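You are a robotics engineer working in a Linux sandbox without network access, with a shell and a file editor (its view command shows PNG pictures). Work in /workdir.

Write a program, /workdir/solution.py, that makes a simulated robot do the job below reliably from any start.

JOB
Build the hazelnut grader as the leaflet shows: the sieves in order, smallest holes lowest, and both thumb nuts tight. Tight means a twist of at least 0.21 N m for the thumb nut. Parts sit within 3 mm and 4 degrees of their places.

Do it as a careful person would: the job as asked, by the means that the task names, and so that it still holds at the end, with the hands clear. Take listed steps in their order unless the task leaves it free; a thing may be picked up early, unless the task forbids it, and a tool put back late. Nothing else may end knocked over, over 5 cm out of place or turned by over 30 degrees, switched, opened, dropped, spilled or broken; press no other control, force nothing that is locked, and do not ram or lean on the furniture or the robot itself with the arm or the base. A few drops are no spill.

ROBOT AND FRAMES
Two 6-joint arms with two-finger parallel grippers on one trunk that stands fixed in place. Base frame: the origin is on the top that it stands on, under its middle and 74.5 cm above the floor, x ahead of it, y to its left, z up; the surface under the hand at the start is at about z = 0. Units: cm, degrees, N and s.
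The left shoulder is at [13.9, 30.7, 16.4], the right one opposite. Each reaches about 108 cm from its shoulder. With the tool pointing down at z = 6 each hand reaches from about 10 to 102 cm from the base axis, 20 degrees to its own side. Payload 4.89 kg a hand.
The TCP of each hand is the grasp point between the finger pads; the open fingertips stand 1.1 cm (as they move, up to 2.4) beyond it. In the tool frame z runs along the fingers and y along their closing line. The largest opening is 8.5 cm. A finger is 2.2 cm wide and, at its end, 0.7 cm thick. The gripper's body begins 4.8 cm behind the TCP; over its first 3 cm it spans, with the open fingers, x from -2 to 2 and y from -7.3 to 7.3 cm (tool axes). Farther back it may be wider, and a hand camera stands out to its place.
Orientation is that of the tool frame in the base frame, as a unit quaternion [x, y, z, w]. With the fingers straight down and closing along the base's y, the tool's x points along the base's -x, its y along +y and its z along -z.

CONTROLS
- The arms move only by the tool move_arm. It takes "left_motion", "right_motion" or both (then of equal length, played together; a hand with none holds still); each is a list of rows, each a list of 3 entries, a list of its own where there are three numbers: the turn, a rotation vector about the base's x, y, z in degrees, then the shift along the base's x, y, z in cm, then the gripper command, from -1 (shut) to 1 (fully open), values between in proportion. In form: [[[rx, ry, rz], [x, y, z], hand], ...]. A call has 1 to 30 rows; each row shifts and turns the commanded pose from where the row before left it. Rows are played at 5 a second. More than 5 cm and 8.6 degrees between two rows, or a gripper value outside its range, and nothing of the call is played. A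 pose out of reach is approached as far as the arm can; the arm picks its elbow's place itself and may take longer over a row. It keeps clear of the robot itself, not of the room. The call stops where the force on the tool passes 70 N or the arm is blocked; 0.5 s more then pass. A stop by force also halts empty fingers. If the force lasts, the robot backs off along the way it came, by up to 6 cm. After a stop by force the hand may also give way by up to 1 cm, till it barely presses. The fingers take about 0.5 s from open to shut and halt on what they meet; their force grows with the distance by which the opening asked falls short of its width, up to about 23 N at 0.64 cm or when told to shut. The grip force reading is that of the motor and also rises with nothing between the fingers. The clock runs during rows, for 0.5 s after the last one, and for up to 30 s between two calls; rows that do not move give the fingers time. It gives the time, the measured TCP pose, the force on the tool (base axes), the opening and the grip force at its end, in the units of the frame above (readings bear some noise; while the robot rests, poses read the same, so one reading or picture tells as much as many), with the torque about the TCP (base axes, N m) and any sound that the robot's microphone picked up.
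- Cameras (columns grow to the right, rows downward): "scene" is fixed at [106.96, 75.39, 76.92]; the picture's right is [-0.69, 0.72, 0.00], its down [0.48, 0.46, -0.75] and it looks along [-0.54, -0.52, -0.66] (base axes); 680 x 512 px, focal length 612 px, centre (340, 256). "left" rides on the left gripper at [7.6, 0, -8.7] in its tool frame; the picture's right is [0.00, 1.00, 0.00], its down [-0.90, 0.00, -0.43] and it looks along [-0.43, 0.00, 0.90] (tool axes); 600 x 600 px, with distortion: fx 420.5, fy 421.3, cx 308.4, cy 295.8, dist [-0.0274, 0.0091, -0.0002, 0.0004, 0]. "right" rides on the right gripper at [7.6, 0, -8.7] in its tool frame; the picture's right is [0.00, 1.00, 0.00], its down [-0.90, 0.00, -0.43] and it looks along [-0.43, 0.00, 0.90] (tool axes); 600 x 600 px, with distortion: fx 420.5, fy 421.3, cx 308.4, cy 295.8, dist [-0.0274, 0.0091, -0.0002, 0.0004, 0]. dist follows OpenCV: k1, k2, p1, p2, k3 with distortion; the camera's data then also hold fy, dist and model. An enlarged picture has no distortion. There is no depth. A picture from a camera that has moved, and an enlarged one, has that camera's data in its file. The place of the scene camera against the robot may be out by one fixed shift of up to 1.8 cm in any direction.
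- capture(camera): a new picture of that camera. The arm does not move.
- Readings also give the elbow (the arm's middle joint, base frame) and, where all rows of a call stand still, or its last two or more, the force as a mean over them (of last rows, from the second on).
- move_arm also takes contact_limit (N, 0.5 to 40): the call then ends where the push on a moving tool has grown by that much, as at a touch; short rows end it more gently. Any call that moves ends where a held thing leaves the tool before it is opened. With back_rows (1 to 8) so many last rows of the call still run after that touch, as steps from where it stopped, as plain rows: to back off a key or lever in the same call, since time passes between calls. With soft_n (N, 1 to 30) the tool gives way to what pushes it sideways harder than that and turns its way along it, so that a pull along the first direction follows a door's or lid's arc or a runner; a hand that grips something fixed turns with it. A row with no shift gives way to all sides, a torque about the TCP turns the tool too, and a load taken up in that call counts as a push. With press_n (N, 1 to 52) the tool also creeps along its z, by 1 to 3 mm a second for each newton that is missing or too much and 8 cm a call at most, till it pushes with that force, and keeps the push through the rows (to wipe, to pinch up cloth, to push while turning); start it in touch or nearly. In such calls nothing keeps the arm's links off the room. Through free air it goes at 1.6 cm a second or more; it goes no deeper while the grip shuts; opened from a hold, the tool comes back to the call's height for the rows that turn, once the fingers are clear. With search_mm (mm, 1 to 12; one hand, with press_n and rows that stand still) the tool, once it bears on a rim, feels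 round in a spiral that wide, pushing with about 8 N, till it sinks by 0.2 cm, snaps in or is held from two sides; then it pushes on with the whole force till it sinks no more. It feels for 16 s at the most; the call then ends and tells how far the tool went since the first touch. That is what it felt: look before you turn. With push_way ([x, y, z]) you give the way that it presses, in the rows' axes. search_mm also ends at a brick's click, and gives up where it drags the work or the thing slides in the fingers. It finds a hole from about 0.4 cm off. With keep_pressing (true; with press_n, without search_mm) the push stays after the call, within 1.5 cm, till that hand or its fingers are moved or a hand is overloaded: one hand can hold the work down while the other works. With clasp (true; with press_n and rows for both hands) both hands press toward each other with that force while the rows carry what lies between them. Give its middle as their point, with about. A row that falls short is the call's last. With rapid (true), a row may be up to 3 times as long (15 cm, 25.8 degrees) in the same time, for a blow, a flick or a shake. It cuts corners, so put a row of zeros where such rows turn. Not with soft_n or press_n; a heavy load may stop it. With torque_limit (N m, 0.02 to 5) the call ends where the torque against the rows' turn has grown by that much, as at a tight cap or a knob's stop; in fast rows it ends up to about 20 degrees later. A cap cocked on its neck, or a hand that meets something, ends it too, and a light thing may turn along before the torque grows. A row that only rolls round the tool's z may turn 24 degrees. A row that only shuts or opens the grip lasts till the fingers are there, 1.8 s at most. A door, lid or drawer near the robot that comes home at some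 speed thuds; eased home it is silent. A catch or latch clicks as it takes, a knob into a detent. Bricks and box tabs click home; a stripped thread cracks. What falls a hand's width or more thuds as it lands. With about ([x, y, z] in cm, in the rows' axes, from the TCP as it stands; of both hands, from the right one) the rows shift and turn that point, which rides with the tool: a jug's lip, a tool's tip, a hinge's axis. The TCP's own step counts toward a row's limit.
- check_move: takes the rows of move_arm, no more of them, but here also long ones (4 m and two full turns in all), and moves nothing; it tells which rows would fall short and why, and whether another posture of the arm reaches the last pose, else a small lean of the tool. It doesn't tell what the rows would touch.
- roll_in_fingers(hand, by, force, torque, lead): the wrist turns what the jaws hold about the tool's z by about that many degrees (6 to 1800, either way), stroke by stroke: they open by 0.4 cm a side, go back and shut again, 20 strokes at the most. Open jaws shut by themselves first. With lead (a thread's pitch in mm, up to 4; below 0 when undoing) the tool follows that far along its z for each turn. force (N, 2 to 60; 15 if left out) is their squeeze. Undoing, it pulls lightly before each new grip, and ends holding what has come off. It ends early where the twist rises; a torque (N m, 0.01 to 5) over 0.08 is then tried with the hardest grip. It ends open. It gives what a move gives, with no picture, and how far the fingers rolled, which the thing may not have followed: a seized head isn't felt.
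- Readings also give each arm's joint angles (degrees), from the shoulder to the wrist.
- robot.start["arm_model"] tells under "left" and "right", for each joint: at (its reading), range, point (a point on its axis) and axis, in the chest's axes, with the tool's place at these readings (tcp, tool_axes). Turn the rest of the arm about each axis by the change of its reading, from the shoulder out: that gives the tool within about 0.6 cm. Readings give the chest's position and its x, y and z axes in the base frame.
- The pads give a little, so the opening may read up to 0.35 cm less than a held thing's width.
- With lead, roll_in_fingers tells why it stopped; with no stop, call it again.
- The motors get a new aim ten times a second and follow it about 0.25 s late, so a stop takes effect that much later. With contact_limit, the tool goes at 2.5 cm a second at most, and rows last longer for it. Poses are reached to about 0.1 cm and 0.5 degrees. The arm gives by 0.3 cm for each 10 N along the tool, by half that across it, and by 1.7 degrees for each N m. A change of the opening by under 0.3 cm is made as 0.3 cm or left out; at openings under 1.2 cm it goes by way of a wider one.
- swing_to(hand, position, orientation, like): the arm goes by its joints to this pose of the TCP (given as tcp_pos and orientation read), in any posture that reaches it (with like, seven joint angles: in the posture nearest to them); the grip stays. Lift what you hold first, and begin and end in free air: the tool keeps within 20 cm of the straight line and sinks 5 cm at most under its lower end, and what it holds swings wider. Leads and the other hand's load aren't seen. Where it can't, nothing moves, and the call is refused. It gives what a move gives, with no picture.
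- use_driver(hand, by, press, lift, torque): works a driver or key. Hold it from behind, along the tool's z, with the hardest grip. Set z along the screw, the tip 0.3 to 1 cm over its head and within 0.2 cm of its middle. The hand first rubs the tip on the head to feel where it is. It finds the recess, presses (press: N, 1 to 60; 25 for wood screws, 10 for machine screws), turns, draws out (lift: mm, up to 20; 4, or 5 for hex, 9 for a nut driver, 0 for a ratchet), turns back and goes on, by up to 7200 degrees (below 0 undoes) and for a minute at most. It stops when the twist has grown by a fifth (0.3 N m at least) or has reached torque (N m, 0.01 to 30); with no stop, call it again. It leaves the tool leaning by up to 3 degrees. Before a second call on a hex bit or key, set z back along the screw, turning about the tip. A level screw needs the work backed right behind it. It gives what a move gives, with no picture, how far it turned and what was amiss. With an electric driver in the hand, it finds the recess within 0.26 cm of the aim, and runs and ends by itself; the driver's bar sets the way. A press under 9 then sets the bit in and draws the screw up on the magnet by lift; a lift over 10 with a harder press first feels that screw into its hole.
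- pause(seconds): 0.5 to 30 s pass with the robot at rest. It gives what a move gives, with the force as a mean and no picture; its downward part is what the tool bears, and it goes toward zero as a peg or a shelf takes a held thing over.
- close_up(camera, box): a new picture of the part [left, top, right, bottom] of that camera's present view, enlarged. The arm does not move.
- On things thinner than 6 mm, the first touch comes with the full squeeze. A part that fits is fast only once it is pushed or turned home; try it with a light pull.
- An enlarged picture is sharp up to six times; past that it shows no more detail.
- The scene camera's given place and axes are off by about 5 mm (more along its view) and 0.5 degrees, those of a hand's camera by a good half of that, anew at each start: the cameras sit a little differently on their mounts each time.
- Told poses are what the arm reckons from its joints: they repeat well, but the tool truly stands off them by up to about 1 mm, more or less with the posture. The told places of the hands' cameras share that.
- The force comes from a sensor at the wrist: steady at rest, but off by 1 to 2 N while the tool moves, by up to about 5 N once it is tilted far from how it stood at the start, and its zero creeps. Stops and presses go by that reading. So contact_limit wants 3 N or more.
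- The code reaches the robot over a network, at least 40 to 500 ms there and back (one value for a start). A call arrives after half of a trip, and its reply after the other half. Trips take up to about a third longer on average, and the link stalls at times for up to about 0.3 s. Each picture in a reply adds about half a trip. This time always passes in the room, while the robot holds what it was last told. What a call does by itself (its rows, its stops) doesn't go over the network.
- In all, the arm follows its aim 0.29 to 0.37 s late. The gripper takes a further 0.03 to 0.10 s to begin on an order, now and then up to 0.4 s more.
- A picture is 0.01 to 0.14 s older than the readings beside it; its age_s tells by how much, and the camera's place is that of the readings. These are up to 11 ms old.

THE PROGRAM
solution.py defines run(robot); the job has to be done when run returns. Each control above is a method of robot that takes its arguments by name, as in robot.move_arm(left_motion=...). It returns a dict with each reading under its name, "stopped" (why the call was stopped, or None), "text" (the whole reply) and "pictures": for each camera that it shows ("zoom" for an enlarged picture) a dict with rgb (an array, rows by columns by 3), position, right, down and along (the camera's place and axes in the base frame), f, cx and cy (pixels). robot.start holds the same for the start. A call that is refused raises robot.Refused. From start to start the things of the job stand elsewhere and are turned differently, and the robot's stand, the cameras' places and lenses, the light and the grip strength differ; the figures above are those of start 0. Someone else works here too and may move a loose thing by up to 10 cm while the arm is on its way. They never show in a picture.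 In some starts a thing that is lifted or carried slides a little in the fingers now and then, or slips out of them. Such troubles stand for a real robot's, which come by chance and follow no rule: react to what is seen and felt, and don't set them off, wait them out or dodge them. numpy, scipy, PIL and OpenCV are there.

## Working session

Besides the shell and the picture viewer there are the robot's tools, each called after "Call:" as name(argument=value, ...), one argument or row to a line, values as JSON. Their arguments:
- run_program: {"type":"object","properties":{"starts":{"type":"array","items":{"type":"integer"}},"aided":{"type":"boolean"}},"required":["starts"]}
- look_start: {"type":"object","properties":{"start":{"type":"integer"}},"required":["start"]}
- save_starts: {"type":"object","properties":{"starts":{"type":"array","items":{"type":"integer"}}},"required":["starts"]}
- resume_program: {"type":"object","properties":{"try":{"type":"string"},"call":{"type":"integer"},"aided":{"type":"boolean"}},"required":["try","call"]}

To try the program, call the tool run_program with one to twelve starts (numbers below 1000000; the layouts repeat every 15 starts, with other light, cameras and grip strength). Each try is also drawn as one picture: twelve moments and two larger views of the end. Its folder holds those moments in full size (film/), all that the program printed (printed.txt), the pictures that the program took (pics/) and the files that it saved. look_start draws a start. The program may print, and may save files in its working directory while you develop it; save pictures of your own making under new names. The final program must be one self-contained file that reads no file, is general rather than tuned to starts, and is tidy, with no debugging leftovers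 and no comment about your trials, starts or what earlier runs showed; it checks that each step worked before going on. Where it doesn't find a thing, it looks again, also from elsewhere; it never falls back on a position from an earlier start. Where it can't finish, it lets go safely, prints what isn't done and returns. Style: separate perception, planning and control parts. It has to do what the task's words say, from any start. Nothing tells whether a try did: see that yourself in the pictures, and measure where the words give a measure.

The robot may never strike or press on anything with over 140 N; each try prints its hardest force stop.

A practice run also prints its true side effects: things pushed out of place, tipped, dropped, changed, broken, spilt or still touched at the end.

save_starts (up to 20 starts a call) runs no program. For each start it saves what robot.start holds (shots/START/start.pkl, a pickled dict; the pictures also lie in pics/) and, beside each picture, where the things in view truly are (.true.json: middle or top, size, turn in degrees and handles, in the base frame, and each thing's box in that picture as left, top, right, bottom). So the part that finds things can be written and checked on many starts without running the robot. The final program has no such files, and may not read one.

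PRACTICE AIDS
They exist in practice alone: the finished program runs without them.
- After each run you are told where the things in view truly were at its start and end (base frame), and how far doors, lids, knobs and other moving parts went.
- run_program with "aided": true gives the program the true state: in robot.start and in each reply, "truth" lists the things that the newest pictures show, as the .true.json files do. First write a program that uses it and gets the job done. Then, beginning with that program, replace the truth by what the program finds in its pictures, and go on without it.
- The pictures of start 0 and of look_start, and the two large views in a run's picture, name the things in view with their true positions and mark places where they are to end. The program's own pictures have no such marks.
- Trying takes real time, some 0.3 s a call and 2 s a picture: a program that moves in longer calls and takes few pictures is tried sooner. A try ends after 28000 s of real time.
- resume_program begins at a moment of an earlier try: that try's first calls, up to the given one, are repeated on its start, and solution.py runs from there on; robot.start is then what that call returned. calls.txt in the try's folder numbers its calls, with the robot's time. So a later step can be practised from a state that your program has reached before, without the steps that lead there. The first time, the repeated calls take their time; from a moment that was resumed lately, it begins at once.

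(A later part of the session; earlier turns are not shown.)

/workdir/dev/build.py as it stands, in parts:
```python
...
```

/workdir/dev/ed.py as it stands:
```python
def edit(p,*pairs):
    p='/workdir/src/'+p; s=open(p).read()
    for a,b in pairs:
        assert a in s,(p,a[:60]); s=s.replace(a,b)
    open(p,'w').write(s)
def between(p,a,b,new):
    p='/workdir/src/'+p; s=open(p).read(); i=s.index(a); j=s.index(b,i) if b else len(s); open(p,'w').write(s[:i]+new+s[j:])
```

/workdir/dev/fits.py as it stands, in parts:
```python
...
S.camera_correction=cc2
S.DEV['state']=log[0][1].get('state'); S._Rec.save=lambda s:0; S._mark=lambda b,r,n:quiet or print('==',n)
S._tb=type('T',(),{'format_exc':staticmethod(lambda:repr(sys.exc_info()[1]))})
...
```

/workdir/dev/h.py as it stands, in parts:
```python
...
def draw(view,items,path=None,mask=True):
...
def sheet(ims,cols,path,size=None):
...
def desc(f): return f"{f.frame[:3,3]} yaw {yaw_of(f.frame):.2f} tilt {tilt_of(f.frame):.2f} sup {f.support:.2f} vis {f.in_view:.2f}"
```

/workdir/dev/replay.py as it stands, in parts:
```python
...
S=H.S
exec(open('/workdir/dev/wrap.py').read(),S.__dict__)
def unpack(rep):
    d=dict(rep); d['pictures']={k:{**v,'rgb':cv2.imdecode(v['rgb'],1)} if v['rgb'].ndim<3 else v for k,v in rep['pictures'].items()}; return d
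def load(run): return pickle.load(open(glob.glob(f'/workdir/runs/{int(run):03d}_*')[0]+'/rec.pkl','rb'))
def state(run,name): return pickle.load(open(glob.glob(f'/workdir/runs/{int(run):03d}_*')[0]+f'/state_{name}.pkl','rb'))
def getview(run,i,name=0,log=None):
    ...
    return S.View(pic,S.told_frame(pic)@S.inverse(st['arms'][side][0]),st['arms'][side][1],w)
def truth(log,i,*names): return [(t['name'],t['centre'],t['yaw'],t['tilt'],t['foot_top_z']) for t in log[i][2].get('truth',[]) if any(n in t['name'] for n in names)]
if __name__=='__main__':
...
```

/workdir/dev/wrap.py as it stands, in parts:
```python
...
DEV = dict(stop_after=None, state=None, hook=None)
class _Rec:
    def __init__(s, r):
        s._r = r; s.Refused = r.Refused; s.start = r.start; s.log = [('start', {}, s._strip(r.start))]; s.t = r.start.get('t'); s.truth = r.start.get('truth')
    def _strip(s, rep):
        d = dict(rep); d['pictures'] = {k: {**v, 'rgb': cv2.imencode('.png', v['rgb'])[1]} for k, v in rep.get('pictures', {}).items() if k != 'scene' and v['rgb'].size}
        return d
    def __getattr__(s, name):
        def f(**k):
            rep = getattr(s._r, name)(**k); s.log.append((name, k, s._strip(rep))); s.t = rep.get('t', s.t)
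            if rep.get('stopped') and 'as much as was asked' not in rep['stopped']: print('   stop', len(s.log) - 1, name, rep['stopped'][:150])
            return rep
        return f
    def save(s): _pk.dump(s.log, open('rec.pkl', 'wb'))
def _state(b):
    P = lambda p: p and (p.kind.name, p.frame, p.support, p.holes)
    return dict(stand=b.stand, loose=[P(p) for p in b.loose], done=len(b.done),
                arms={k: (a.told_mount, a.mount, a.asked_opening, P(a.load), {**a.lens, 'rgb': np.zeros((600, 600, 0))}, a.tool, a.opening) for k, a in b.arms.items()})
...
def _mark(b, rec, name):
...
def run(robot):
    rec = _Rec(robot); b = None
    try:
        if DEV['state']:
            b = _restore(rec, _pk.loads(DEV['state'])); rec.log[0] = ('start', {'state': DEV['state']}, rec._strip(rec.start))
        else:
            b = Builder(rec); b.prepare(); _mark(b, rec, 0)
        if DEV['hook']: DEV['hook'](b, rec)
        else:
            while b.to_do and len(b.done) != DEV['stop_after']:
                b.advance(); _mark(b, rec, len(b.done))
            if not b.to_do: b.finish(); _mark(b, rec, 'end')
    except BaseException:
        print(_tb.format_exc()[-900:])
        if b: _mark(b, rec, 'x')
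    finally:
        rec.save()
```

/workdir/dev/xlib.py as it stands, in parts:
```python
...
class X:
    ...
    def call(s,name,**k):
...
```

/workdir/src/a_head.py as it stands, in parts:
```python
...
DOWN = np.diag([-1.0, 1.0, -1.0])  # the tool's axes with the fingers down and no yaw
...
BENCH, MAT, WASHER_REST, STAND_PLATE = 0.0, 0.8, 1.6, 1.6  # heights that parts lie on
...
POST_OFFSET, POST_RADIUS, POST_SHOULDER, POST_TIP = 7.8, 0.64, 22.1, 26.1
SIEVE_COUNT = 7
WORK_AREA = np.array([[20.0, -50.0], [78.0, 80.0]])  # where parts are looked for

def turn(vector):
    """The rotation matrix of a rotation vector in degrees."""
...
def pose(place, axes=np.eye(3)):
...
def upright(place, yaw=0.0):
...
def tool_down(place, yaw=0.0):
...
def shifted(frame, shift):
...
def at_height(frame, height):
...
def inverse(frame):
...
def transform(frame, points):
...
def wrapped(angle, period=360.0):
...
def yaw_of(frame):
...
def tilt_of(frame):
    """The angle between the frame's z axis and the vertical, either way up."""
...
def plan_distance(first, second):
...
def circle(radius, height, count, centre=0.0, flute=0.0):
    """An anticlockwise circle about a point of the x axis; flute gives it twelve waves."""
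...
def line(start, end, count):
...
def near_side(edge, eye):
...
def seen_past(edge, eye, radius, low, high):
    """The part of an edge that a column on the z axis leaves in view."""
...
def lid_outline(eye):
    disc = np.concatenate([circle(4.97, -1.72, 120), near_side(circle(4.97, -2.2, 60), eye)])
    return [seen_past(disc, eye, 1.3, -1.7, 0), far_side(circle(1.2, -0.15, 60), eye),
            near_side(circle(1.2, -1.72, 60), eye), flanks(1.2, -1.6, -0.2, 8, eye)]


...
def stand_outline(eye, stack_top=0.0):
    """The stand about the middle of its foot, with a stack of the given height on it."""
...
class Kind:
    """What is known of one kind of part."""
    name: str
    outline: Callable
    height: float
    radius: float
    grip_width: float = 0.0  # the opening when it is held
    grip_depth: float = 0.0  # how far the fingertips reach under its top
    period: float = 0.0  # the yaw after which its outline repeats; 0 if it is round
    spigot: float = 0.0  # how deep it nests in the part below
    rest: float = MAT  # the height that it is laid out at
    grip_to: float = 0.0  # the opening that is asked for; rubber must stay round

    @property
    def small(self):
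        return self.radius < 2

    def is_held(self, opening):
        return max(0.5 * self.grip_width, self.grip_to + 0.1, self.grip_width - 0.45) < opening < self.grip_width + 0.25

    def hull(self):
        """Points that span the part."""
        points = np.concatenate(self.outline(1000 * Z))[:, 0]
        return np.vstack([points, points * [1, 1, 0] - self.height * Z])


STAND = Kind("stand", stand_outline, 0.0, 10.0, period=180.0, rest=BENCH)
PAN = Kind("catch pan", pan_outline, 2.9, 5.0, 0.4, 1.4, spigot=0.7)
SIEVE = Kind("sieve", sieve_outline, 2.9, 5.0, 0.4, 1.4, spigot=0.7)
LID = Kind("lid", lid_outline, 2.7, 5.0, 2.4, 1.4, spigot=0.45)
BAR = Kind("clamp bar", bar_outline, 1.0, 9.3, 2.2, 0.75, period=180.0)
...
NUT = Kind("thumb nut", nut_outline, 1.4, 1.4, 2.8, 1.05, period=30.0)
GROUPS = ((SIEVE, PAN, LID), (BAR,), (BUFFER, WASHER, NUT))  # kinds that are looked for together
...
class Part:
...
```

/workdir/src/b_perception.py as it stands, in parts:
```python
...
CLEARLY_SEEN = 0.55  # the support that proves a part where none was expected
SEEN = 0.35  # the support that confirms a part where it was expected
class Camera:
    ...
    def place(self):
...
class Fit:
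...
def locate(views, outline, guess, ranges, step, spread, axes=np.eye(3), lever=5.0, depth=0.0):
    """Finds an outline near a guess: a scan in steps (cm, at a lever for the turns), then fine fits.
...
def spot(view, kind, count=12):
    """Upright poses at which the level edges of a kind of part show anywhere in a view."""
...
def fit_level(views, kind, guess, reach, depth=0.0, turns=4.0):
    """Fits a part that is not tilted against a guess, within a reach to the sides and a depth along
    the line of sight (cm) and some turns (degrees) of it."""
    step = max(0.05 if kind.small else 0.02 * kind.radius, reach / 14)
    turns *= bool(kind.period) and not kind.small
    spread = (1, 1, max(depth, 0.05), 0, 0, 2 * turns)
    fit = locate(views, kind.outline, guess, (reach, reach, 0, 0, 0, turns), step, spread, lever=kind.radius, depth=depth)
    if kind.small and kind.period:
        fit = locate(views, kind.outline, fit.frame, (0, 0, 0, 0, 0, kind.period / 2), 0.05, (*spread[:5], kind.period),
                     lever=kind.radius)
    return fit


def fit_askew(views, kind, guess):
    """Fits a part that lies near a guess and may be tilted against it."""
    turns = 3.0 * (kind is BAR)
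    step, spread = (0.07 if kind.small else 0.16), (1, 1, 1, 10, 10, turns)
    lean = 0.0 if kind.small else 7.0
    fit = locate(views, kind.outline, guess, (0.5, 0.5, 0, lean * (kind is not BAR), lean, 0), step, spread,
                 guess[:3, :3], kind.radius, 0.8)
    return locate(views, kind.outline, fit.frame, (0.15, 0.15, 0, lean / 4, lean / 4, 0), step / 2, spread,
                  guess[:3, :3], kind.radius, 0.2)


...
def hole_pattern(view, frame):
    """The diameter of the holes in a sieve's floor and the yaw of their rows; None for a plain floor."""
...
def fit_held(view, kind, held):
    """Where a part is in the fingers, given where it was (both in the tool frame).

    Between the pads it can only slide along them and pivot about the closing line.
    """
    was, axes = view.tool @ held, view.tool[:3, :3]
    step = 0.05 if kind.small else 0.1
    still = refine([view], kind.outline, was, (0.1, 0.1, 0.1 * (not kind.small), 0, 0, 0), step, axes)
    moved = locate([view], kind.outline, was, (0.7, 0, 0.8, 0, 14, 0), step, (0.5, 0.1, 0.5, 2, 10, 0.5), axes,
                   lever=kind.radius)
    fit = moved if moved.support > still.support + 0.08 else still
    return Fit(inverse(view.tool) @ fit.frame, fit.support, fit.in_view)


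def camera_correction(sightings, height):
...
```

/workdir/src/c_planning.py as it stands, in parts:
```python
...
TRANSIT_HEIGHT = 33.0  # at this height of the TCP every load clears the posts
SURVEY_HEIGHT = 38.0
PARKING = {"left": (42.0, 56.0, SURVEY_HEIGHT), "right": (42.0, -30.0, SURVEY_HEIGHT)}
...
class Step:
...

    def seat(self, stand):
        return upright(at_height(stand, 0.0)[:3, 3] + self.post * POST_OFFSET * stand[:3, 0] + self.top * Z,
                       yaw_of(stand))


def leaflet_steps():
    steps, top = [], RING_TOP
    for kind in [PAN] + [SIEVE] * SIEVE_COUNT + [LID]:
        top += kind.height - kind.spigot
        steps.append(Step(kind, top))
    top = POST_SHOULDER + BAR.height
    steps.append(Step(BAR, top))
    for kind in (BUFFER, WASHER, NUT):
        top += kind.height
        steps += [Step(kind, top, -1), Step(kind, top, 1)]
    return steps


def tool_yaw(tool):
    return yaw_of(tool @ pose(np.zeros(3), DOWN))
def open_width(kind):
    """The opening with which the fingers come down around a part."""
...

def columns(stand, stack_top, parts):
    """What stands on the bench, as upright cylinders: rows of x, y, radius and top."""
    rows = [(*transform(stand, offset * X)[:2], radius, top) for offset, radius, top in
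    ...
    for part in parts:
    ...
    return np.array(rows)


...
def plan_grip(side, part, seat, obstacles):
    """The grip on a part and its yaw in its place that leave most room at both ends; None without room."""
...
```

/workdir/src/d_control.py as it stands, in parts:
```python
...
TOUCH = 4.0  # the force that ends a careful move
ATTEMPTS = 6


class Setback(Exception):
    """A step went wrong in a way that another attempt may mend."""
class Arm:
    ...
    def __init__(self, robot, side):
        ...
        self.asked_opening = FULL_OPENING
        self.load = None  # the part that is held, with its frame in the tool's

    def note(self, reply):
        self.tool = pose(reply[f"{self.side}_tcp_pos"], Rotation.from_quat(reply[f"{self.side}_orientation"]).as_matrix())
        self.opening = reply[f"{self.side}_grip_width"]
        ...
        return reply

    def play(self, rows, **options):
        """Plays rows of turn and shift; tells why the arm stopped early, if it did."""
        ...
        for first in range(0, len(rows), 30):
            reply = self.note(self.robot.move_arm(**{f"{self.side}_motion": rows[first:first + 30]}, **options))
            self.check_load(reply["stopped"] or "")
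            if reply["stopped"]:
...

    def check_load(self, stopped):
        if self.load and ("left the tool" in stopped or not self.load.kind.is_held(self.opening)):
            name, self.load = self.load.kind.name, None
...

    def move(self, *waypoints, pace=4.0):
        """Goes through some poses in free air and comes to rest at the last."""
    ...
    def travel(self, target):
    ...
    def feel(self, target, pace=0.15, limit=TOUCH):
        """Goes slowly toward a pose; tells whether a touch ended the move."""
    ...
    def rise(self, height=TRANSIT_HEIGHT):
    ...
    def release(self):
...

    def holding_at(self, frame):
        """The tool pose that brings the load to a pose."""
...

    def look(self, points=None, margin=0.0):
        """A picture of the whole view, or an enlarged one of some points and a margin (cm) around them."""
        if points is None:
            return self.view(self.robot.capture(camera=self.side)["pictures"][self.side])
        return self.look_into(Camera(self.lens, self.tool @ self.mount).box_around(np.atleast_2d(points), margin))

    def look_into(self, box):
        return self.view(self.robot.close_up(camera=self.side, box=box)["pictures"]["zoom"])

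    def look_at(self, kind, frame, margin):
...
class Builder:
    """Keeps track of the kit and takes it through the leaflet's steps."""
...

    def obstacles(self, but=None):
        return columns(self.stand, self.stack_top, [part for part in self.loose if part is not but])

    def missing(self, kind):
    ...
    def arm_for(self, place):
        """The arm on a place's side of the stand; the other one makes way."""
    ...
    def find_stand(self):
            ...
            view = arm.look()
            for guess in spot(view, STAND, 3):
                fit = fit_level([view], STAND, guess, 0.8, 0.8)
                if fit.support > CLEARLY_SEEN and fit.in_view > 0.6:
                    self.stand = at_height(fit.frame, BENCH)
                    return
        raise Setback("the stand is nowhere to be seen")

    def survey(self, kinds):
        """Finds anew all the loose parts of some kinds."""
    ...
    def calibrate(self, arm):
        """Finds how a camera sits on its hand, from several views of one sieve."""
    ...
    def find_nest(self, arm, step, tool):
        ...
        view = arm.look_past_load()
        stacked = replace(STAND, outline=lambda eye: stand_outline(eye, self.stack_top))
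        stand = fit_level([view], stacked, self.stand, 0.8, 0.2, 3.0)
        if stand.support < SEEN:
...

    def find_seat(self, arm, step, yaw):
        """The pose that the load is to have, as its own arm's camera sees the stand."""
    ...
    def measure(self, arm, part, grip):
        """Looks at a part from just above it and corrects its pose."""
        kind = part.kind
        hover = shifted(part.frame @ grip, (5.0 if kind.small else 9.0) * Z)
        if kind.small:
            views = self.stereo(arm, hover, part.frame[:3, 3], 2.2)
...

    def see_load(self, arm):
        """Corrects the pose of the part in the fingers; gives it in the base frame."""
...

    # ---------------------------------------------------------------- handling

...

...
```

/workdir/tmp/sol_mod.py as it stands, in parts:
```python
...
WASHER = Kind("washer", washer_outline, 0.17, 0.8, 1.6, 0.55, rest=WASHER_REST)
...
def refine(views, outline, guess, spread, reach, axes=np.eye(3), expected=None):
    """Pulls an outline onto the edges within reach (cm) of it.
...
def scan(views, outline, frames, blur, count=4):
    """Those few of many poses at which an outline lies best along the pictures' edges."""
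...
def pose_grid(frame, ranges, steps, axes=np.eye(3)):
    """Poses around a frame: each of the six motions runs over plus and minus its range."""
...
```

```bash
cd /workdir; python dev/replay.py 11 17 22 | cut -c1-120; cd dev; cat > p1.py <<'E'
from ed import *
edit('a_head.py',
('''    disc = np.concatenate([circle(4.97, -1.72, 120), near_side(circle(4.97, -2.2, 60), eye)])
    return [seen_past(disc, eye, 1.3, -1.7, 0), far_side''','''    return [seen_past(circle(4.95, -1.72, 140), eye, 1.3, -1.7, 0), far_side'''),
('spigot=0.45','spigot=0.7'),
('''SIEVE_COUNT = 7
''','''THREAD_PITCH = 0.15
SIEVE_COUNT = 7
'''),
('''    def is_held(self''','''    @property
    def overhang(self):
        """How far the fingertips reach under its foot."""
        return max(0.0, self.grip_depth - self.height)

    def is_held(self'''))
edit('b_perception.py',
('''    if kind.small and kind.period:
        fit = locate(views, kind.outline, fit.frame, (0, 0, 0, 0, 0, kind.period / 2), 0.05, (*spread[:5], kind.period),
                     lever=kind.radius)
    return fit
''','''    return fit_flutes(views, fit.frame, spread) if kind is NUT else fit


def fit_flutes(views, guess, spread):
    """Turns a nut's pose about its own axis till the flutes match."""
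    return locate(views, NUT.outline, guess, (0, 0, 0, 0, 0, NUT.period / 2), 0.05, (*spread[:5], NUT.period),
                  guess[:3, :3], NUT.radius)
'''),
('''    return locate(views, kind.outline, fit.frame, (0.15, 0.15, 0, lean / 4, lean / 4, 0), step / 2, spread,
                  guess[:3, :3], kind.radius, 0.2)
''','''    fit = locate(views, kind.outline, fit.frame, (0.15, 0.15, 0, lean / 4, lean / 4, 0), step / 2, spread,
                 guess[:3, :3], kind.radius, 0.2)
    return fit_flutes(views, fit.frame, spread) if kind is NUT else fit
'''),
('''    Between the pads it can only slide along them and pivot about the closing line.
''','''    Between the pads it can only slide along them, pivot about the closing line and roll about its own axis.
'''),
('''    return Fit(inverse(view.tool) @ fit.frame, fit.support, fit.in_view)
''','''    if kind is NUT:
        fit = fit_flutes([view], fit.frame, (0.1, 0.1, 0, 0, 0))
    if kind is SIEVE and tilt_of(fit.frame) < 4.0:
        pattern = hole_pattern(view, fit.frame)
        if pattern:
            fit.frame = fit.frame @ upright(np.zeros(3), wrapped(pattern[1] - yaw_of(fit.frame), 60.0))
    return replace(fit, frame=inverse(view.tool) @ fit.frame)
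'''))
edit('c_planning.py',
('''    def seat(self, stand):
        return upright(at_height(stand, 0.0)[:3, 3] + self.post * POST_OFFSET * stand[:3, 0] + self.top * Z,
                       yaw_of(stand))
''','''    def seat(self, stand):
        return upright(transform(stand, (self.post * POST_OFFSET, 0, self.top)), yaw_of(stand))

    def has_entered(self, frame):
        """Whether a part is far enough in to be let go; what is on a post can only slide down it."""
        if self.post:
            return frame[2, 3] - self.top < self.entry - 0.5
        return frame[2, 3] - self.top < 0.3 and tilt_of(frame) < 3.5

    def is_seated(self, frame, stand):
        return (plan_distance(frame, self.seat(stand)) < 0.45 and abs(frame[2, 3] - self.top) < 0.35
                and tilt_of(frame) < (8.0 if self.kind.small else 2.5))

    def is_placed(self, frame, stand):
        """Whether a part that was let go is where it should be; a nut waits at the start of its thread."""
        if self.kind is NUT:
            return self.has_entered(frame) and plan_distance(frame, self.seat(stand)) < 0.45
        return self.is_seated(frame, stand)
'''),
('''def columns(''','''def standoff(kind):
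    """How far above its grip the hand looks at a part."""
    return 5.0 if kind.small else 9.0


def columns('''))
edit('d_control.py',
('''ATTEMPTS = 6
''','''TIGHT = 0.3  # the twist (N m) that the nuts get, with a margin over the 0.21 that they need
ATTEMPTS = 6
'''),
('''        self.load = None  # the part that is held, with its frame in the tool's
''','''        self.load = None  # the part that is held, with its frame in the tool's
        self.taken_at = None  # the tool's pose when it gripped the load
'''),
('''    def play(self''','''    def call(self, control, **arguments):
        try:
            return getattr(self.robot, control)(**arguments)
        except self.robot.Refused as refusal:
            raise Setback(f"{control} was refused: {refusal}") from refusal

    def play(self'''),
('''self.robot.move_arm(**{''','''self.call("move_arm", **{'''),
('''self.check_load(reply["stopped"] or "")''','self.check_load()'),
('''    def check_load(self, stopped):
        if self.load and ("left the tool" in stopped or not self.load.kind.is_held(self.opening)):''','''    def check_load(self):
        if self.load and not self.load.kind.is_held(self.opening):'''),
('''    def holding_at(''','''    def put_back(self):
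        """Lays the load down where it was taken."""
        self.travel(shifted(self.taken_at, 3.0 * Z))
        self.feel(shifted(self.taken_at, -0.3 * Z), 0.3)
        self.release()

    def screw(self, angle):
        """Rolls the nut between the fingers along its thread; tells whether it became tight."""
        reply = self.note(self.call("roll_in_fingers", hand=self.side, by=angle, torque=TIGHT,
                                    lead=10 * THREAD_PITCH * np.sign(angle)))
        self.asked_opening = self.opening
        print(reply["stopped"], reply["text"][reply["text"].find("chest axes") + 60:], self.tool[:3, 3], tilt_of(self.tool))
        return abs(reply["fingers rolled"]) < abs(angle) - 5

    def holding_at('''),
('self.robot.capture(camera','self.call("capture", camera'),
('self.robot.close_up(camera','self.call("close_up", camera'),
('''    def obstacles(self''','''    @property
    def stand_kind(self):
        """The stand with the stack that hides some of it."""
        return replace(STAND, outline=lambda eye: stand_outline(eye, self.stack_top))

    def obstacles(self'''),
('''        stacked = replace(STAND, outline=lambda eye: stand_outline(eye, self.stack_top))
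        stand = fit_level([view], stacked,''','''        stand = fit_level([view], self.stand_kind,'''),
('''            for guess in spot(view, STAND, 3):
                fit = fit_level([view], STAND, guess, 0.8, 0.8)
                if fit.support > CLEARLY_SEEN and fit.in_view > 0.6:
                    self.stand = at_height(fit.frame, BENCH)
                    return
''','''            for guess in ([] if self.stand is None else [self.stand]) + spot(view, self.stand_kind, 3):
                fit = fit_level([view], self.stand_kind, guess, 0.8, 0.8)
                if fit.support > CLEARLY_SEEN and fit.in_view > 0.6:
                    was = yaw_of(fit.frame if self.stand is None else self.stand)
                    self.stand = upright(fit.frame[:3, 3] * [1, 1, 0], was + wrapped(yaw_of(fit.frame) - was, 180.0))
                    return
'''),
('''(5.0 if kind.small else 9.0) * Z)
        if kind''','''standoff(kind) * Z)
        if kind'''))
between('d_control.py','    # ---------------------------------------------------------------- handling',None,'''    def find_in_place(self, arm, step, least):
        """The pose of a step's part if it is in its place or caught on the way there; else None."""
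        kind, seat = step.kind, step.seat(self.stand)
        view = arm.look(np.vstack([transform(shifted(seat, rise * Z), kind.hull()) for rise in (0, step.entry)]), 0.8)
        fit = max((fit_askew([view], kind, shifted(seat, rise * Z)) for rise in np.arange(0, step.entry, 1.0)),
                  key=lambda each: each.support)
        print("   placed", np.round(fit.frame[:3, 3] - seat[:3, 3], 2), round(tilt_of(fit.frame), 1), round(fit.support, 2))
        return fit.frame if fit.support > least else None

    def inspect(self, arm, step):
        """Lifts the open hand off a part that it has let go; gives the part's pose."""
        arm.move(shifted(arm.tool, standoff(step.kind) * Z), pace=2.0)
        frame = self.find_in_place(arm, step, SEEN)
        if frame is None:
            raise Setback(f"the {step.kind.name} is not in its place")
        return frame

    def look_over_place(self, step):
        """Finds the stand anew; gives an arm above a step's place and what find_in_place sees there."""
        self.find_stand()
        arm = self.arm_for(self.stand[:3, 3])
        arm.travel(tool_down(at_height(step.seat(self.stand), TRANSIT_HEIGHT)[:3, 3]))
        return arm, self.find_in_place(arm, step, CLEARLY_SEEN)

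    # ---------------------------------------------------------------- handling

    def next_part(self, kind):
        """The loose part to take next: of the sieves the one with the smallest holes."""
        if self.missing(kind) > 0:
            self.survey(next(group for group in GROUPS if kind in group))
        parts = sorted((part for part in self.loose if part.kind is kind), key=lambda part: (part.holes, -part.support))
        if kind is SIEVE and len(parts) > 1 and parts[1].holes - parts[0].holes < 0.04:
            raise Setback("the holes of two sieves can't be told apart")
        return parts[0]

    def choose_grip(self, arm, part, step):
        plan = plan_grip(arm.side, part, step.seat(self.stand), self.obstacles(but=part))
        if plan is None:
            raise Setback(f"there is no room for the fingers at the {part.kind.name}")
        return plan

    def reach_around(self, arm, part, step):
        """Brings the open fingers down around a part; gives the grip and the yaw that the part is to get."""
        kind = part.kind
        arm.rise()
        arm.grip(open_width(kind))
        grip, yaw = self.choose_grip(arm, part, step)
        self.measure(arm, part, grip)
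        if kind.small:
            grip, yaw = self.choose_grip(arm, part, step)
        tool = part.frame @ grip
        arm.move(at_height(tool, arm.tool[2, 3]), shifted(tool, (kind.grip_depth + 1.8) * Z))
        arm.move(shifted(tool, (kind.grip_depth + 0.6) * Z), pace=0.6)
        if fit_level([arm.look_at(kind, part.frame, 0.6)], kind, part.frame, 0.3, 0.3, 2.0).support < SEEN:
            raise Setback(f"the {kind.name} is no longer under the fingers")
        if arm.feel(tool, 0.3) and arm.tool[2, 3] - tool[2, 3] > kind.overhang + 0.3:
            raise Setback(f"the fingers met something at the {kind.name}")
        return grip, yaw

    def take(self, arm, part, step):
        """Grips a part; gives the yaw that it is to have in its place."""
        grip, yaw = self.reach_around(arm, part, step)
        arm.grip(part.kind.grip_to)
        if not part.kind.is_held(arm.opening):
            raise Setback(f"the fingers missed the {part.kind.name}")
        held = inverse(arm.tool) @ part.frame
        held[1, 3] = inverse(grip)[1, 3]
        arm.load, arm.taken_at = Part(part.kind, held), arm.tool
        self.loose = [other for other in self.loose if other is not part]
        arm.move(shifted(arm.tool, 2.0 * Z), pace=0.6)
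        self.see_load(arm)
        return yaw

    def bring_over(self, arm, step, seat):
        """Brings the load to just above where it enters its place."""
        above = arm.holding_at(shifted(seat, (step.entry + 1.6) * Z))
        arm.move(at_height(above, max(arm.tool[2, 3], above[2, 3])), above, pace=3.0)
        self.see_load(arm)
        for gap in (0.9, 0.35):
            arm.move(arm.holding_at(shifted(seat, (step.entry + gap) * Z)), pace=0.4)

    def set_down(self, arm, step, yaw):
        """Lowers the load into its place and lets go of it there."""
        for _ in range(3):
            seat = self.find_seat(arm, step, yaw)
            self.bring_over(arm, step, seat)
            touched = arm.feel(arm.holding_at(shifted(seat, -0.7 * Z)))
            reached = self.see_load(arm)
            print("   down", np.round(reached[:3, 3] - seat[:3, 3], 2), round(tilt_of(reached), 1), touched)
            if touched and step.has_entered(reached):
                return arm.release()
            arm.move(shifted(arm.tool, (step.entry + 1.0) * Z), pace=0.4)
        raise Setback(f"the {step.kind.name} won't go into its place")

    def free_hands(self):
        """Lays down what is held, lets go of what is pinched and lifts both hands clear."""
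        for arm in self.arms.values():
            if arm.load:
                arm.put_back()
            if arm.asked_opening < arm.opening - 0.1:
                arm.grip(arm.opening + 1.2)
            arm.rise()

    # ---------------------------------------------------------------- the steps

    def install(self, step, part):
        """Takes a part to its place; gives the arm that did it and the part's pose there."""
        arm = self.arm_for(part.frame[:3, 3])
        self.set_down(arm, step, self.take(arm, part, step))
        frame = self.inspect(arm, step)
        if not step.is_placed(frame, self.stand):
            raise Setback(f"the {step.kind.name} sits askew")
        return arm, frame

    def tighten(self, arm, step, frame):
        """Runs a nut down its thread till it is tight on its washer."""
        nut = Part(NUT, upright(frame[:3, 3], yaw_of(frame)))
        self.reach_around(arm, nut, step)
        turns = (nut.frame[2, 3] - step.top) / THREAD_PITCH + 3
        tight = arm.screw(min(1800.0, 360 * turns)) or arm.screw(1080.0)
        if not step.is_seated(self.inspect(arm, step), self.stand) or not tight:
            raise Setback("a thumb nut is not tight on its washer")

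    def do_step(self, step, resumed):
        """One attempt at a step. A resumed one begins with a look at how far the last one got."""
        arm, frame = self.look_over_place(step) if resumed else (None, None)
        if frame is None:
            arm, frame = self.install(step, self.next_part(step.kind))
        elif not step.is_placed(frame, self.stand):
            arm, frame = self.install(step, Part(step.kind, frame))
        if step.kind is NUT:
            self.tighten(arm, step, frame)

    def retry(self, action):
        """Does an action, which is told whether it follows a setback; then nothing is taken to be where it was."""
        for attempt in range(ATTEMPTS):
            try:
                if attempt:
                    self.free_hands()
                    self.loose = []
                return action(attempt > 0)
            except Setback as setback:
                if attempt == ATTEMPTS - 1:
                    raise
                print(f"Setback: {setback}.")

    def prepare(self):
        for arm in self.arms.values():
            arm.rise(SURVEY_HEIGHT)
        self.retry(lambda _: self.find_stand())
        for arm in self.arms.values():
            self.retry(lambda _: self.calibrate(arm))

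    def advance(self):
        self.retry(lambda resumed: self.do_step(self.to_do[0], resumed))
        self.done.append(self.to_do.pop(0))

    def withdraw(self):
        self.free_hands()
        for side, arm in self.arms.items():
            arm.travel(tool_down(PARKING[side]))


def run(robot):
    builder = Builder(robot)
    try:
        builder.prepare()
        while builder.to_do:
            builder.advance()
        print("The grader is built and both thumb nuts are tight.")
    except Setback as setback:
        print(f"Giving up: {setback}. Not done: {', '.join(step.kind.name for step in builder.to_do)}.")
    try:
        builder.retry(lambda _: builder.withdraw())
    except Setback as setback:
        print(f"The hands could not withdraw: {setback}.")
''')
E
python p1.py
python - <<'E'
s=open('/workdir/dev/wrap.py').read()
a=s.index('class _Rec'); b=s.index('def _state')
s=s[:a]+'''class _Log:
    def __init__(s): s.n = 0; s.f = open('rec.pkl', 'wb') if DEV.get('write', True) else None
    def __len__(s): return s.n
    def append(s, e):
        s.n += 1
        if s.f: _pk.dump(e, s.f); s.f.flush()
class _Rec:
    def __init__(s, r):
        s._r = r; s.Refused = r.Refused; s.start = r.start; s.log = _Log(); s.t = r.start.get('t'); s.truth = r.start.get('truth')
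        s.log.append(('start', {'state': DEV['state']}, s._strip(r.start)))
    def _strip(s, rep):
        if not s.log.f: return None
        d = dict(rep); d['pictures'] = {k: {**v, 'rgb': cv2.imencode('.png', v['rgb'], [cv2.IMWRITE_PNG_COMPRESSION, 1])[1]} for k, v in rep.get('pictures', {}).items() if k != 'scene' and v['rgb'].size}
        return d
    def __getattr__(s, name):
        def f(**k):
            rep = getattr(s._r, name)(**k); s.log.append((name, k, s._strip(rep))); s.t = rep.get('t', s.t)
            if rep.get('stopped') and 'as much as was asked' not in rep['stopped'] and name != 'roll_in_fingers': print('   stop', len(s.log) - 1, name, rep['stopped'][:90])
            return rep
        return f
'''+s[b:]
s=s.replace("; rec.log[0] = ('start', {'state': DEV['state']}, rec._strip(rec.start))","").replace("b.finish()","b.withdraw()").replace("    finally:\n        rec.save()\n","")
open('/workdir/dev/wrap.py','w').write(s)
s=open('/workdir/dev/replay.py').read()
s=s.replace('''def load(run): return pickle.load(open(glob.glob(f'/workdir/runs/{int(run):03d}_*')[0]+'/rec.pkl','rb'))
def state(run,name): return pickle.load(open(glob.glob(f'/workdir/runs/{int(run):03d}_*')[0]+f'/state_{name}.pkl','rb'))''','''def folder(run):
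    a,_,b=str(run).partition('_'); return glob.glob(f'/workdir/runs/{int(a):03d}_start{b or "*"}')[0]
def load(run):
    f=open(folder(run)+'/rec.pkl','rb'); out=[]
    while True:
        try: out.append(pickle.load(f))
        except EOFError: return out[0] if isinstance(out[0],list) else out
def state(run,name): return pickle.load(open(folder(run)+f'/state_{name}.pkl','rb'))''')
open('/workdir/dev/replay.py','w').write(s)
s=open('/workdir/dev/fits.py').read()
s=s.replace("S._Rec.save=lambda s:0;","S.DEV['write']=False;")
open('/workdir/dev/fits.py','w').write(s)
E
cat > u7.py <<'E'
from replay import *
log=load(8); st=state(8,10)
for i in range(40,312):
    n,k,r=log[i]
    if n=='capture' and abs(log[i-1][2].get(k['camera']+'_tcp_pos',[0,0,0])[1]-15)<8:
        v=getview(8,i,log=log); top=max([t['foot_top_z'][1] for t in r['truth'] if t['name'] in('sieve','catch pan','sieve lid') and abs(t['centre'][1]-15.4)<.5 and t['centre'][2]<21]+[0])
        K=S.replace(S.STAND,outline=lambda e:S.stand_outline(e,top)); t0=time.time()
        g=S.spot(v,K,3); f=S.fit_level([v],K,st['stand'],.8,.8)
        print(i,top,v.tool[:3,3].round(),round(f.support,2),round(f.in_view,2),[x[:2,3].round(1) for x in g],'%.1f'%(time.time()-t0))
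log=load(11)
for i,k,p in ((35,S.BUFFER,(47.07,7.57,24.2)),(85,S.WASHER,(47.07,7.57,24.37)),(85,S.BUFFER,(47.07,7.57,24.2)),(35,S.WASHER,(47.07,7.57,24.37)),(85,S.NUT,(47.07,7.57,25.77)),(137,S.NUT,(47.07,7.57,25.77))):
    v=getview(11,i,'on',log); t0=time.time(); f=S.fit_askew([v],k,S.upright(p)); print(i,k.name,H.desc(f),'%.1f'%(time.time()-t0))
for i in (121,127):
    v=getview(11,i,'on',log); t0=time.time()
    for yaw in (0,7,15):
        f=S.fit_held(v,S.NUT,S.pose((0,0,1.31),S.DOWN@S.turn(yaw*S.Z))); print(i,H.desc(f),'%.1f'%(time.time()-t0))
E
python u7.py | sed 's/array//g' | cut -c1-170
```

```text
17 move_ l 675.9 [62.39, 57.97, 4.86] yaw 0.0 tilt 0.1 w 3.81 F [0.7, 0.3, 0.1] T [-0.05, 0.08, 0.02] 
18 move_ l 677.9 [62.39, 57.94, 3.47] yaw 0.0 tilt 0.2 w 3.81 F [0.7, 0.4, -0.4] T [-0.08, 0.07, 0.02] 
19 move_ l 679.5 [62.39, 57.94, 3.47] yaw 0.0 tilt 0.1 w 1.79 F [0.8, 0.3, 0.1] T [-0.07, 0.08, 0.02] 
20 move_ l 681.6 [62.4, 57.95, 5.47] yaw 0.0 tilt 0.1 w 1.79 F [0.7, -0.1, -0.3] T [-0.02, 0.07, 0.02] 
21 close_up l [241, 299, 370, 428]
22 move_ l 689.0 [47.52, 5.86, 33.01] yaw -2.7 tilt 0.3 w 1.79 F [0.8, 0.7, -0.3] T [-0.12, 0.1, 0.01] 
54 0 [48. 20. 33.] 0.86 0.74 [([47.6, 15.3]), ([38.6, 37.3]), ([35. , 17.1])] 1.2
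123 4.5 [49. 20. 33.] 0.76 0.59 [([47.6, 15.2]), ([38.6, 37.4]), ([75.4,  8. ])] 1.2
144 6.7 [48. 20. 33.] 0.79 0.61 [([47.4, 15.4]), ([55.4, 33.8]), ([75.4, 28.2])] 1.2
164 8.9 [49. 20. 33.] 0.85 0.59 [([47.6, 15.3]), ([42.2, 33.7]), ([35. , 17.1])] 1.1
184 11.1 [49. 20. 33.] 0.83 0.6 [([47.6, 15.4]), ([42.2, 33.6]), ([34.8, 17. ])] 1.1
205 13.3 [48. 20. 33.] 0.77 0.55 [([47.4, 15.3]), ([55.6, 33.7]), ([75.4, 27.9])] 1.0
225 15.5 [48. 20. 33.] 0.72 0.52 [([42.2, 33.7]), ([47.4, 15.3]), ([61. , 13.3])] 1.2
245 17.7 [51. 19. 33.] 0.64 0.83 [([47.6, 15.3]), ([62.4, 12.1]), ([56. , -4.1])] 1.5
266 19.9 [52. 16. 33.] 0.84 1.0 [([47.4, 15.3]), ([59.6, -8.1]), ([71.8, 47.5])] 1.4
35 rubber buffer [47.106  7.498 24.217] yaw 0.02 tilt 0.74 sup 0.81 vis 1.00 0.2
85 washer [47.047  7.517 24.391] yaw 0.02 tilt 0.64 sup 0.71 vis 1.00 0.1
85 rubber buffer [47.142  7.498 24.202] yaw 0.03 tilt 1.82 sup 0.78 vis 1.00 0.2
35 washer [47.05   7.055 24.816] yaw -0.02 tilt 1.24 sup 0.18 vis 1.00 0.2
85 thumb nut [46.31   7.171 26.25 ] yaw 7.06 tilt 6.79 sup 0.23 vis 1.00 0.3
137 thumb nut [47.073  7.514 26.169] yaw -3.21 tilt 0.14 sup 0.79 vis 1.00 0.3
121 [ 0.018 -0.055  1.36 ] yaw 179.95 tilt 0.18 sup 0.74 vis 0.80 0.6
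121 [ 0.056 -0.056  1.31 ] yaw -179.63 tilt 0.00 sup 0.75 vis 0.79 1.2
121 [-0.014 -0.054  1.31 ] yaw 166.22 tilt 0.00 sup 0.22 vis 0.81 1.8
127 [ 0.053 -0.056  1.31 ] yaw -179.70 tilt 0.00 sup 0.73 vis 0.80 0.6
127 [ 0.052 -0.055  1.31 ] yaw -179.77 tilt 0.00 sup 0.72 vis 0.80 1.1
127 [-0.014 -0.053  1.31 ] yaw 165.29 tilt 0.00 sup 0.19 vis 0.82 1.7
```

```bash
cd /workdir/dev; cat > u7.py <<'E'
from replay import *
log=load(11)
v=getview(11,121,'on',log)
for yaw in (10,13,15,17,20):
    g=v.tool@S.pose((0,0,1.31),S.DOWN@S.turn(yaw*S.Z))
    f=S.fit_flutes([v],g,(.1,.1,0,0,0)); print(yaw,(S.inverse(v.tool)@f.frame)[:3,3],round(S.yaw_of(f.frame),1),round(f.support,2))
    fr=S.pose_grid(g,(0,0,0,0,0,15),[.05]*3+[2.05]*3,g[:3,:3]); c=S.scan([v],S.nut_outline,fr,.025); print('  ',[round(S.yaw_of(x),1) for x in c],[round(S.refine([v],S.nut_outline,x,(.1,.1,0,0,0,30),.05).support,2) for x in c])
E
python u7.py | cut -c1-170
```

```text
10 [ 0.052 -0.049  1.31 ] 1.4 0.5
   [-4.3, -0.2, 3.9, 8.0] [0.15, 0.17, 0.55, 0.14]
13 [ 0.039 -0.021  1.31 ] 4.3 0.23
   [-1.3, 4.8, 17.1, 21.2] [0.14, 0.32, 0.13, 0.15]
15 [ 0.038 -0.021  1.31 ] 4.4 0.23
   [0.7, 4.8, 19.1, 15.0] [0.16, 0.47, 0.15, 0.18]
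17 [ 0.042 -0.025  1.31 ] 4.3 0.28
   [4.7, 17.0, 21.1, 31.4] [0.31, 0.15, 0.14, 0.16]
20 [ 0.055 -0.055  1.31 ] 29.4 0.75
   [34.4, 5.7, 22.1, 18.0] [0.38, 0.42, 0.12, 0.18]
```

```bash
cd /workdir/dev; cat > p1.py <<'E'
from ed import *
between('b_perception.py','''    return locate(views, NUT.outline''','''

def fit_askew''','''    fits = [refine(views, NUT.outline, guess @ upright(np.zeros(3), yaw), (*spread[:5], 10), 0.12, guess[:3, :3])
            for yaw in np.linspace(-NUT.period / 2, NUT.period / 2, 9)]
    return max(fits, key=lambda fit: fit.support)
''')
E
python p1.py; cat > u7.py <<'E'
from replay import *
log=load(11)
for i in (121,127,131):
    v=getview(11,i,'on',log)
    for yaw in (0,7,13,15,20):
        f=S.fit_held(v,S.NUT,S.pose((0,0,1.31),S.DOWN@S.turn(yaw*S.Z))); print(i,H.desc(f))
vs=[getview(11,i,'on',log) for i in (113,115)]
for yaw in (0,7,13,15,20): print(H.desc(S.fit_level(vs,S.NUT,S.upright((61.8,38.6,2.1),yaw),.9,1)))
E
python u7.py | cut -c1-170
cat > k1.py <<'E'
def hook(b, rec):
    b.to_do = [b.to_do[i] for i in (0, 2, 4, 1, 3, 5)]
    b.survey(GROUPS[2])
    while len(b.done) < 13:
        b.advance(); _mark(b, rec, len(b.done))
    arm = b.arms['left']
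    w = b.next_part(WASHER); step = b.to_do[1]
    b.take(arm, w, step); arm.travel(shifted(arm.taken_at, (-6, 0, 1.0))); arm.release(); arm.rise()
    b.loose = []; b.to_do = b.to_do[:2]; b.to_do.append(step); b.to_do.pop(1)
    w = b.next_part(WASHER); print('flat', w.frame[:3, 3], w.support)
    b.take(arm, w, step); print('took', arm.opening, arm.taken_at[:3, 3], arm.load.frame[:3, 3]); arm.rise(); b.see_load(arm); print(arm.opening, arm.load.frame[:3, 3], tilt_of(arm.load.frame))
    arm.put_back(); b.withdraw()
E
cd ..; python dev/build.py state=runs/008_start1/state_10.pkl hook=dev/k1.py
```

```text
121 [ 0.018 -0.055  1.36 ] yaw -179.85 tilt 0.18 sup 0.75 vis 0.80
121 [ 0.056 -0.056  1.31 ] yaw -179.49 tilt 0.00 sup 0.75 vis 0.79
121 [ 0.054 -0.056  1.31 ] yaw -179.30 tilt 0.00 sup 0.74 vis 0.79
121 [ 0.055 -0.056  1.31 ] yaw -179.53 tilt 0.00 sup 0.75 vis 0.79
121 [ 0.055 -0.056  1.31 ] yaw 150.23 tilt 0.00 sup 0.74 vis 0.79
127 [ 0.053 -0.056  1.31 ] yaw -179.43 tilt 0.00 sup 0.73 vis 0.79
127 [ 0.052 -0.055  1.31 ] yaw -179.65 tilt 0.00 sup 0.73 vis 0.80
127 [ 0.051 -0.055  1.31 ] yaw -179.57 tilt 0.00 sup 0.73 vis 0.79
127 [ 0.051 -0.055  1.31 ] yaw 150.52 tilt 0.00 sup 0.73 vis 0.79
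127 [ 0.052 -0.055  1.31 ] yaw 150.42 tilt 0.00 sup 0.73 vis 0.79
131 [ 0.066 -0.057  1.31 ] yaw 178.80 tilt 0.00 sup 0.65 vis 0.76
131 [ 0.067 -0.056  1.31 ] yaw -178.85 tilt 0.00 sup 0.65 vis 0.76
131 [ 0.063 -0.056  1.31 ] yaw 178.36 tilt 0.00 sup 0.64 vis 0.77
131 [ 0.062 -0.057  1.31 ] yaw 179.75 tilt 0.00 sup 0.64 vis 0.77
131 [-0.059 -0.045  1.466] yaw 150.40 tilt 0.55 sup 0.60 vis 0.78
[61.9   38.42   2.256] yaw -0.04 tilt 0.00 sup 0.87 vis 0.99
[61.9   38.42   2.256] yaw 0.02 tilt 0.00 sup 0.87 vis 0.99
[61.9   38.42   2.256] yaw 0.07 tilt 0.00 sup 0.87 vis 0.99
[61.9   38.42   2.256] yaw 30.03 tilt 0.00 sup 0.87 vis 0.99
[61.9   38.42   2.256] yaw 30.00 tilt 0.00 sup 0.87 vis 0.99
1444 lines
```

```bash
cd /workdir/dev; cat > p1.py <<'E'
from ed import *
edit('b_perception.py',
('''    fit = moved if moved.support > still.support + 0.08 else still
    if kind is NUT:
        fit = fit_flutes([view], fit.frame, (0.1, 0.1, 0, 0, 0))
''','''    if kind is NUT:
        still = fit_flutes([view], was, (0.1, 0.1, 0, 0, 0))
        moved = fit_flutes([view], moved.frame, (0.3, 0.1, 0.3, 2, 5))
    fit = moved if moved.support > still.support + 0.08 else still
'''))
E
python p1.py; python u7.py | cut -c1-170 | head -15 | tail -7; cd ..; python dev/build.py state=runs/008_start1/state_10.pkl hook=dev/k1.py
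```

```text
127 [ 0.052 -0.053  1.31 ] yaw 179.43 tilt 0.00 sup 0.73 vis 0.80
127 [ 0.052 -0.054  1.31 ] yaw 150.79 tilt 0.00 sup 0.73 vis 0.80
131 [ 0.063 -0.049  1.31 ] yaw -178.97 tilt 0.00 sup 0.64 vis 0.76
131 [ 0.063 -0.05   1.31 ] yaw 177.84 tilt 0.00 sup 0.64 vis 0.76
131 [ 0.063 -0.051  1.31 ] yaw 178.24 tilt 0.00 sup 0.63 vis 0.76
131 [ 0.063 -0.049  1.31 ] yaw 151.04 tilt 0.00 sup 0.64 vis 0.76
131 [ 0.062 -0.051  1.31 ] yaw 150.34 tilt 0.00 sup 0.63 vis 0.77
1445 lines
```

Call:
resume_program(
  try="008_start1",
  call=308,
  aided=true,
)

```text
start 1: the program ran to its end; ended at 1298 s after 452 calls; force stops 0; side effects: none; picture: runs/013_start1/film.png
truly, at the start (base frame, cm): sieve stand middle [47.5, 15.4, 13.0], turned 87.0 degrees; catch pan middle [60.5, -4.2, 2.3], turned 89.0 degrees; sieve middle [38.5, -3.7, 2.3], turned 89.0 degrees; sieve middle [50.9, 33.5, 2.3], turned 90.0 degrees; sieve middle [59.9, -26.2, 2.3], turned 89.0 degrees; sieve middle [37.9, 47.0, 2.3], turned 90.0 degrees; sieve middle [37.9, -25.7, 2.3], turned 89.0 degrees; sieve middle [49.2, -15.0, 2.3], turned 89.0 degrees; sieve middle [50.9, 47.0, 2.3], turned 90.0 degrees; sieve lid middle [37.9, 33.5, 2.2], turned 90.0 degrees; clamp bar middle [42.9, 58.0, 1.3], turned -180.0 degrees; rubber buffer middle [56.4, 58.0, 1.4], turned 90.0 degrees; washer middle [62.9, 46.5, 1.7], turned 90.0 degrees; rubber buffer middle [62.4, 58.0, 1.4], turned 90.0 degrees; washer middle [62.9, 51.0, 1.7], turned 90.0 degrees; thumb nut middle [61.9, 31.5, 1.5], turned 90.0 degrees
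truly, at the end (base frame, cm): sieve stand middle [47.5, 15.4, 13.0], turned 87.0 degrees; catch pan middle [47.5, 15.4, 3.1], turned 160.0 degrees; sieve middle [47.4, 15.4, 5.3], turned 87.0 degrees; sieve middle [47.5, 15.4, 7.5], turned 87.0 degrees; sieve middle [47.5, 15.4, 9.7], turned 87.0 degrees; sieve middle [47.5, 15.4, 11.9], turned 87.0 degrees; sieve middle [47.4, 15.3, 14.1], turned 95.0 degrees; sieve middle [47.4, 15.4, 16.3], turned 82.0 degrees; sieve middle [47.4, 15.4, 18.5], turned 88.0 degrees; sieve lid middle [47.4, 15.4, 20.6], turned 102.0 degrees; clamp bar middle [47.5, 15.3, 22.6], turned -93.0 degrees; rubber buffer middle [56.4, 58.0, 1.4], turned 90.0 degrees; washer middle [47.2, 7.6, 24.2], turned 87.0 degrees; rubber buffer middle [47.1, 7.6, 23.6], turned 87.0 degrees; washer middle [62.9, 51.0, 1.7], turned 90.0 degrees; thumb nut middle [61.9, 31.5, 1.5], turned 90.0 degrees
   down [-0.03 -0.06 -0.03] 0.3 True
   placed [-0.06 -0.06  0.02] 0.1 0.8
== 11 call 36 t 710.7
   down [ 0.02 -0.01  0.34] 0.4 True
   placed [ 0.   -0.05  0.02] 0.1 0.65
== 12 call 63 t 757.9
   stop 77 move_arm stopped in row 4 (left hand): the held thing left the tool; the commanded pose is now the 
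Setback: the thumb nut slipped out of the fingers.
   placed [ 0.37 -0.1  -0.73] 2.3 0.17
Setback: not found: thumb nut.
   placed [ 0.33 -0.08 -0.69] 3.2 0.17
Setback: not found: thumb nut.
   placed [ 0.38 -0.05 -0.79] 3.0 0.16
Setback: not found: thumb nut.
   placed [ 0.33 -0.07 -0.7 ] 2.8 0.17
Setback: not found: thumb nut.
   placed [ 0.33 -0.06 -0.64] 3.9 0.14
sumed: self.do_step(self.to_do[0], resumed))
    ~~~~~~~~~~^^^^^^^^^^^^^^^^^^^^^^^^^^^^^^^^^^^^^^^^^^^^^^^^^^^^^^
  File "solution.py", line 1340, in retry
    return action(attempt > 0)
  File "solution.py", line 1354, in <lambda>
    self.retry(lambda resumed: self.do_step(self.to_do[0], resumed))
                               ~~~~~~~~~~~~^^^^^^^^^^^^^^^^^^^^^^^^
  File "solution.py", line 1327, in do_step
    arm, frame = self.install(step, self.next_part(step.kind))
                                    ~~~~~~~~~~~~~~^^^^^^^^^^^
  File "solution.py", line 1229, in next_part
    self.survey(next(group for group in GROUPS if kind in group))
    ~~~~~~~~~~~^^^^^^^^^^^^^^^^^^^^^^^^^^^^^^^^^^^^^^^^^^^^^^^^^^
  File "solution.py", line 1082, in survey
    raise Setback("not found: " + ", ".join(kind.name for kind in kinds if self.missing(kind) > 0))
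<run_path>.Setback: not found: thumb nut

== x call 452 t 1291.7
```

```bash
cd /workdir; python dev/replay.py 13 70 100 | cut -c1-150; cat > dev/u4.py <<'E'
from replay import *
log=load(13)
ims=[]
idx=[i for i,(n,k,r) in enumerate(log) if n in('close_up','capture') and 74<i<100]
print(idx)
for i in idx[:8]:
    v=getview(13,i,'x',log); im=H.draw(v,[],mask=False)
    ims.append(cv2.resize(im,(400,400),interpolation=cv2.INTER_AREA))
H.sheet(ims,4,'/workdir/tmp/m.png')
E
python dev/u4.py | cut -c1-250; python dev/replay.py 8 70 74 | cut -c1-150
```

```text
70 move_ l 772.5 [61.91, 38.34, 6.4] yaw -0.1 tilt 0.1 w 4.56 F [0.5, 0.4, -0.2] T [-0.09, 0.05, 0.01] 
71 move_ l 774.4 [61.93, 38.43, 5.16] yaw -0.1 tilt 0.1 w 4.56 F [0.7, 0.5, 0.0] T [-0.09, 0.06, 0.01] 
72 close_up l [242, 275, 367, 400]
73 move_ l 777.1 [61.89, 38.47, 3.57] yaw -0.1 tilt 0.0 w 4.56 F [0.2, 0.6, -0.2] T [-0.11, 0.0, 0.02] 
74 move_ l 778.7 [61.9, 38.46, 3.58] yaw -0.1 tilt 0.1 w 2.8 F [0.2, 0.6, -0.1] T [-0.08, 0.04, 0.02] 
75 move_ l 780.9 [61.86, 38.45, 5.54] yaw -0.1 tilt 0.1 w 2.8 F [0.9, 0.1, -1.0] T [-0.04, 0.1, 0.0] 
76 close_up l [226, 285, 384, 443]
77 move_ l 783.2 [61.88, 38.44, 15.72] yaw -0.1 tilt 0.1 w 0.0 F [0.7, 0.9, -0.6] T [-0.15, 0.08, 0.0] stopped in row 4 (left hand): the held thing le
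78 move_ l 785.8 [61.86, 38.4, 32.96] yaw -0.1 tilt 0.0 w 0.0 F [0.2, 0.6, -0.5] T [-0.12, 0.0, 0.0] 
79 move_ l 787.8 [61.86, 38.4, 32.95] yaw -0.1 tilt 0.0 w 8.51 F [-0.1, 0.7, -0.4] T [-0.12, -0.04, 0.0] 
80 move_ l 791.0 [44.04, 15.06, 38.04] yaw -0.1 tilt 0.0 w 8.51 F [0.8, 0.5, -0.5] T [-0.09, 0.09, 0.0] 
81 capture l 
82 move_ l 795.2 [47.06, 7.62, 32.94] yaw -0.1 tilt 0.0 w 8.51 F [0.4, 0.5, -0.5] T [-0.1, 0.04, 0.0] 
83 close_up l [240, 233, 372, 364]
84 move_ l 799.7 [44.02, 45.98, 38.08] yaw -0.1 tilt 0.1 w 8.51 F [0.5, -0.2, -0.7] T [0.01, 0.03, 0.01] 
85 close_up l [0, 170, 240, 410]
86 close_up l [129, 262, 249, 382]
87 close_up l [180, 170, 420, 410]
88 close_up l [348, 221, 468, 341]
89 close_up l [287, 270, 407, 390]
90 close_up l [360, 170, 600, 410]
91 close_up l [0, 0, 240, 240]
92 close_up l [180, 0, 420, 240]
93 close_up l [360, 0, 600, 240]
94 move_ r 811.4 [41.99, -30.05, 37.98] yaw 0.0 tilt 0.1 w 8.51 F [-0.5, 1.3, 0.7] T [-0.18, -0.07, 0.02] 
95 move_ r 813.6 [43.98, -16.01, 38.03] yaw 0.0 tilt 0.1 w 8.51 F [-0.1, 0.7, 0.5] T [-0.12, -0.02, 0.01] 
96 close_up r [0, 170, 240, 410]
97 close_up r [180, 170, 420, 410]
98 close_up r [360, 170, 600, 410]
99 close_up r [0, 0, 240, 240]
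100 close_up r [180, 0, 420, 240]
[76, 81, 83, 85, 86, 87, 88, 89, 90, 91, 92, 93, 96, 97, 98, 99]
70 move_ r 156.6 [33.83, -2.81, 4.64] yaw 79.0 tilt 0.1 w 0.32 F [-0.1, 0.0, 0.6] T [-0.02, 0.03, 0.01] 
71 move_ r 158.8 [33.82, -2.8, 6.67] yaw 79.0 tilt 0.1 w 0.32 F [-0.2, -0.2, -0.9] T [0.04, -0.01, -0.01] 
72 close_up r [0, 158, 381, 539]
73 move_ r 161.2 [33.79, -2.82, 23.91] yaw 79.0 tilt 0.2 w 0.0 F [0.0, -0.2, 0.6] T [0.03, -0.01, -0.01] stopped in row 6 (right hand): the held thing
74 move_ r 162.8 [33.8, -2.81, 23.9] yaw 79.0 tilt 0.2 w 0.99 F [-0.3, -0.3, 0.3] T [0.06, -0.05, -0.01] 
```

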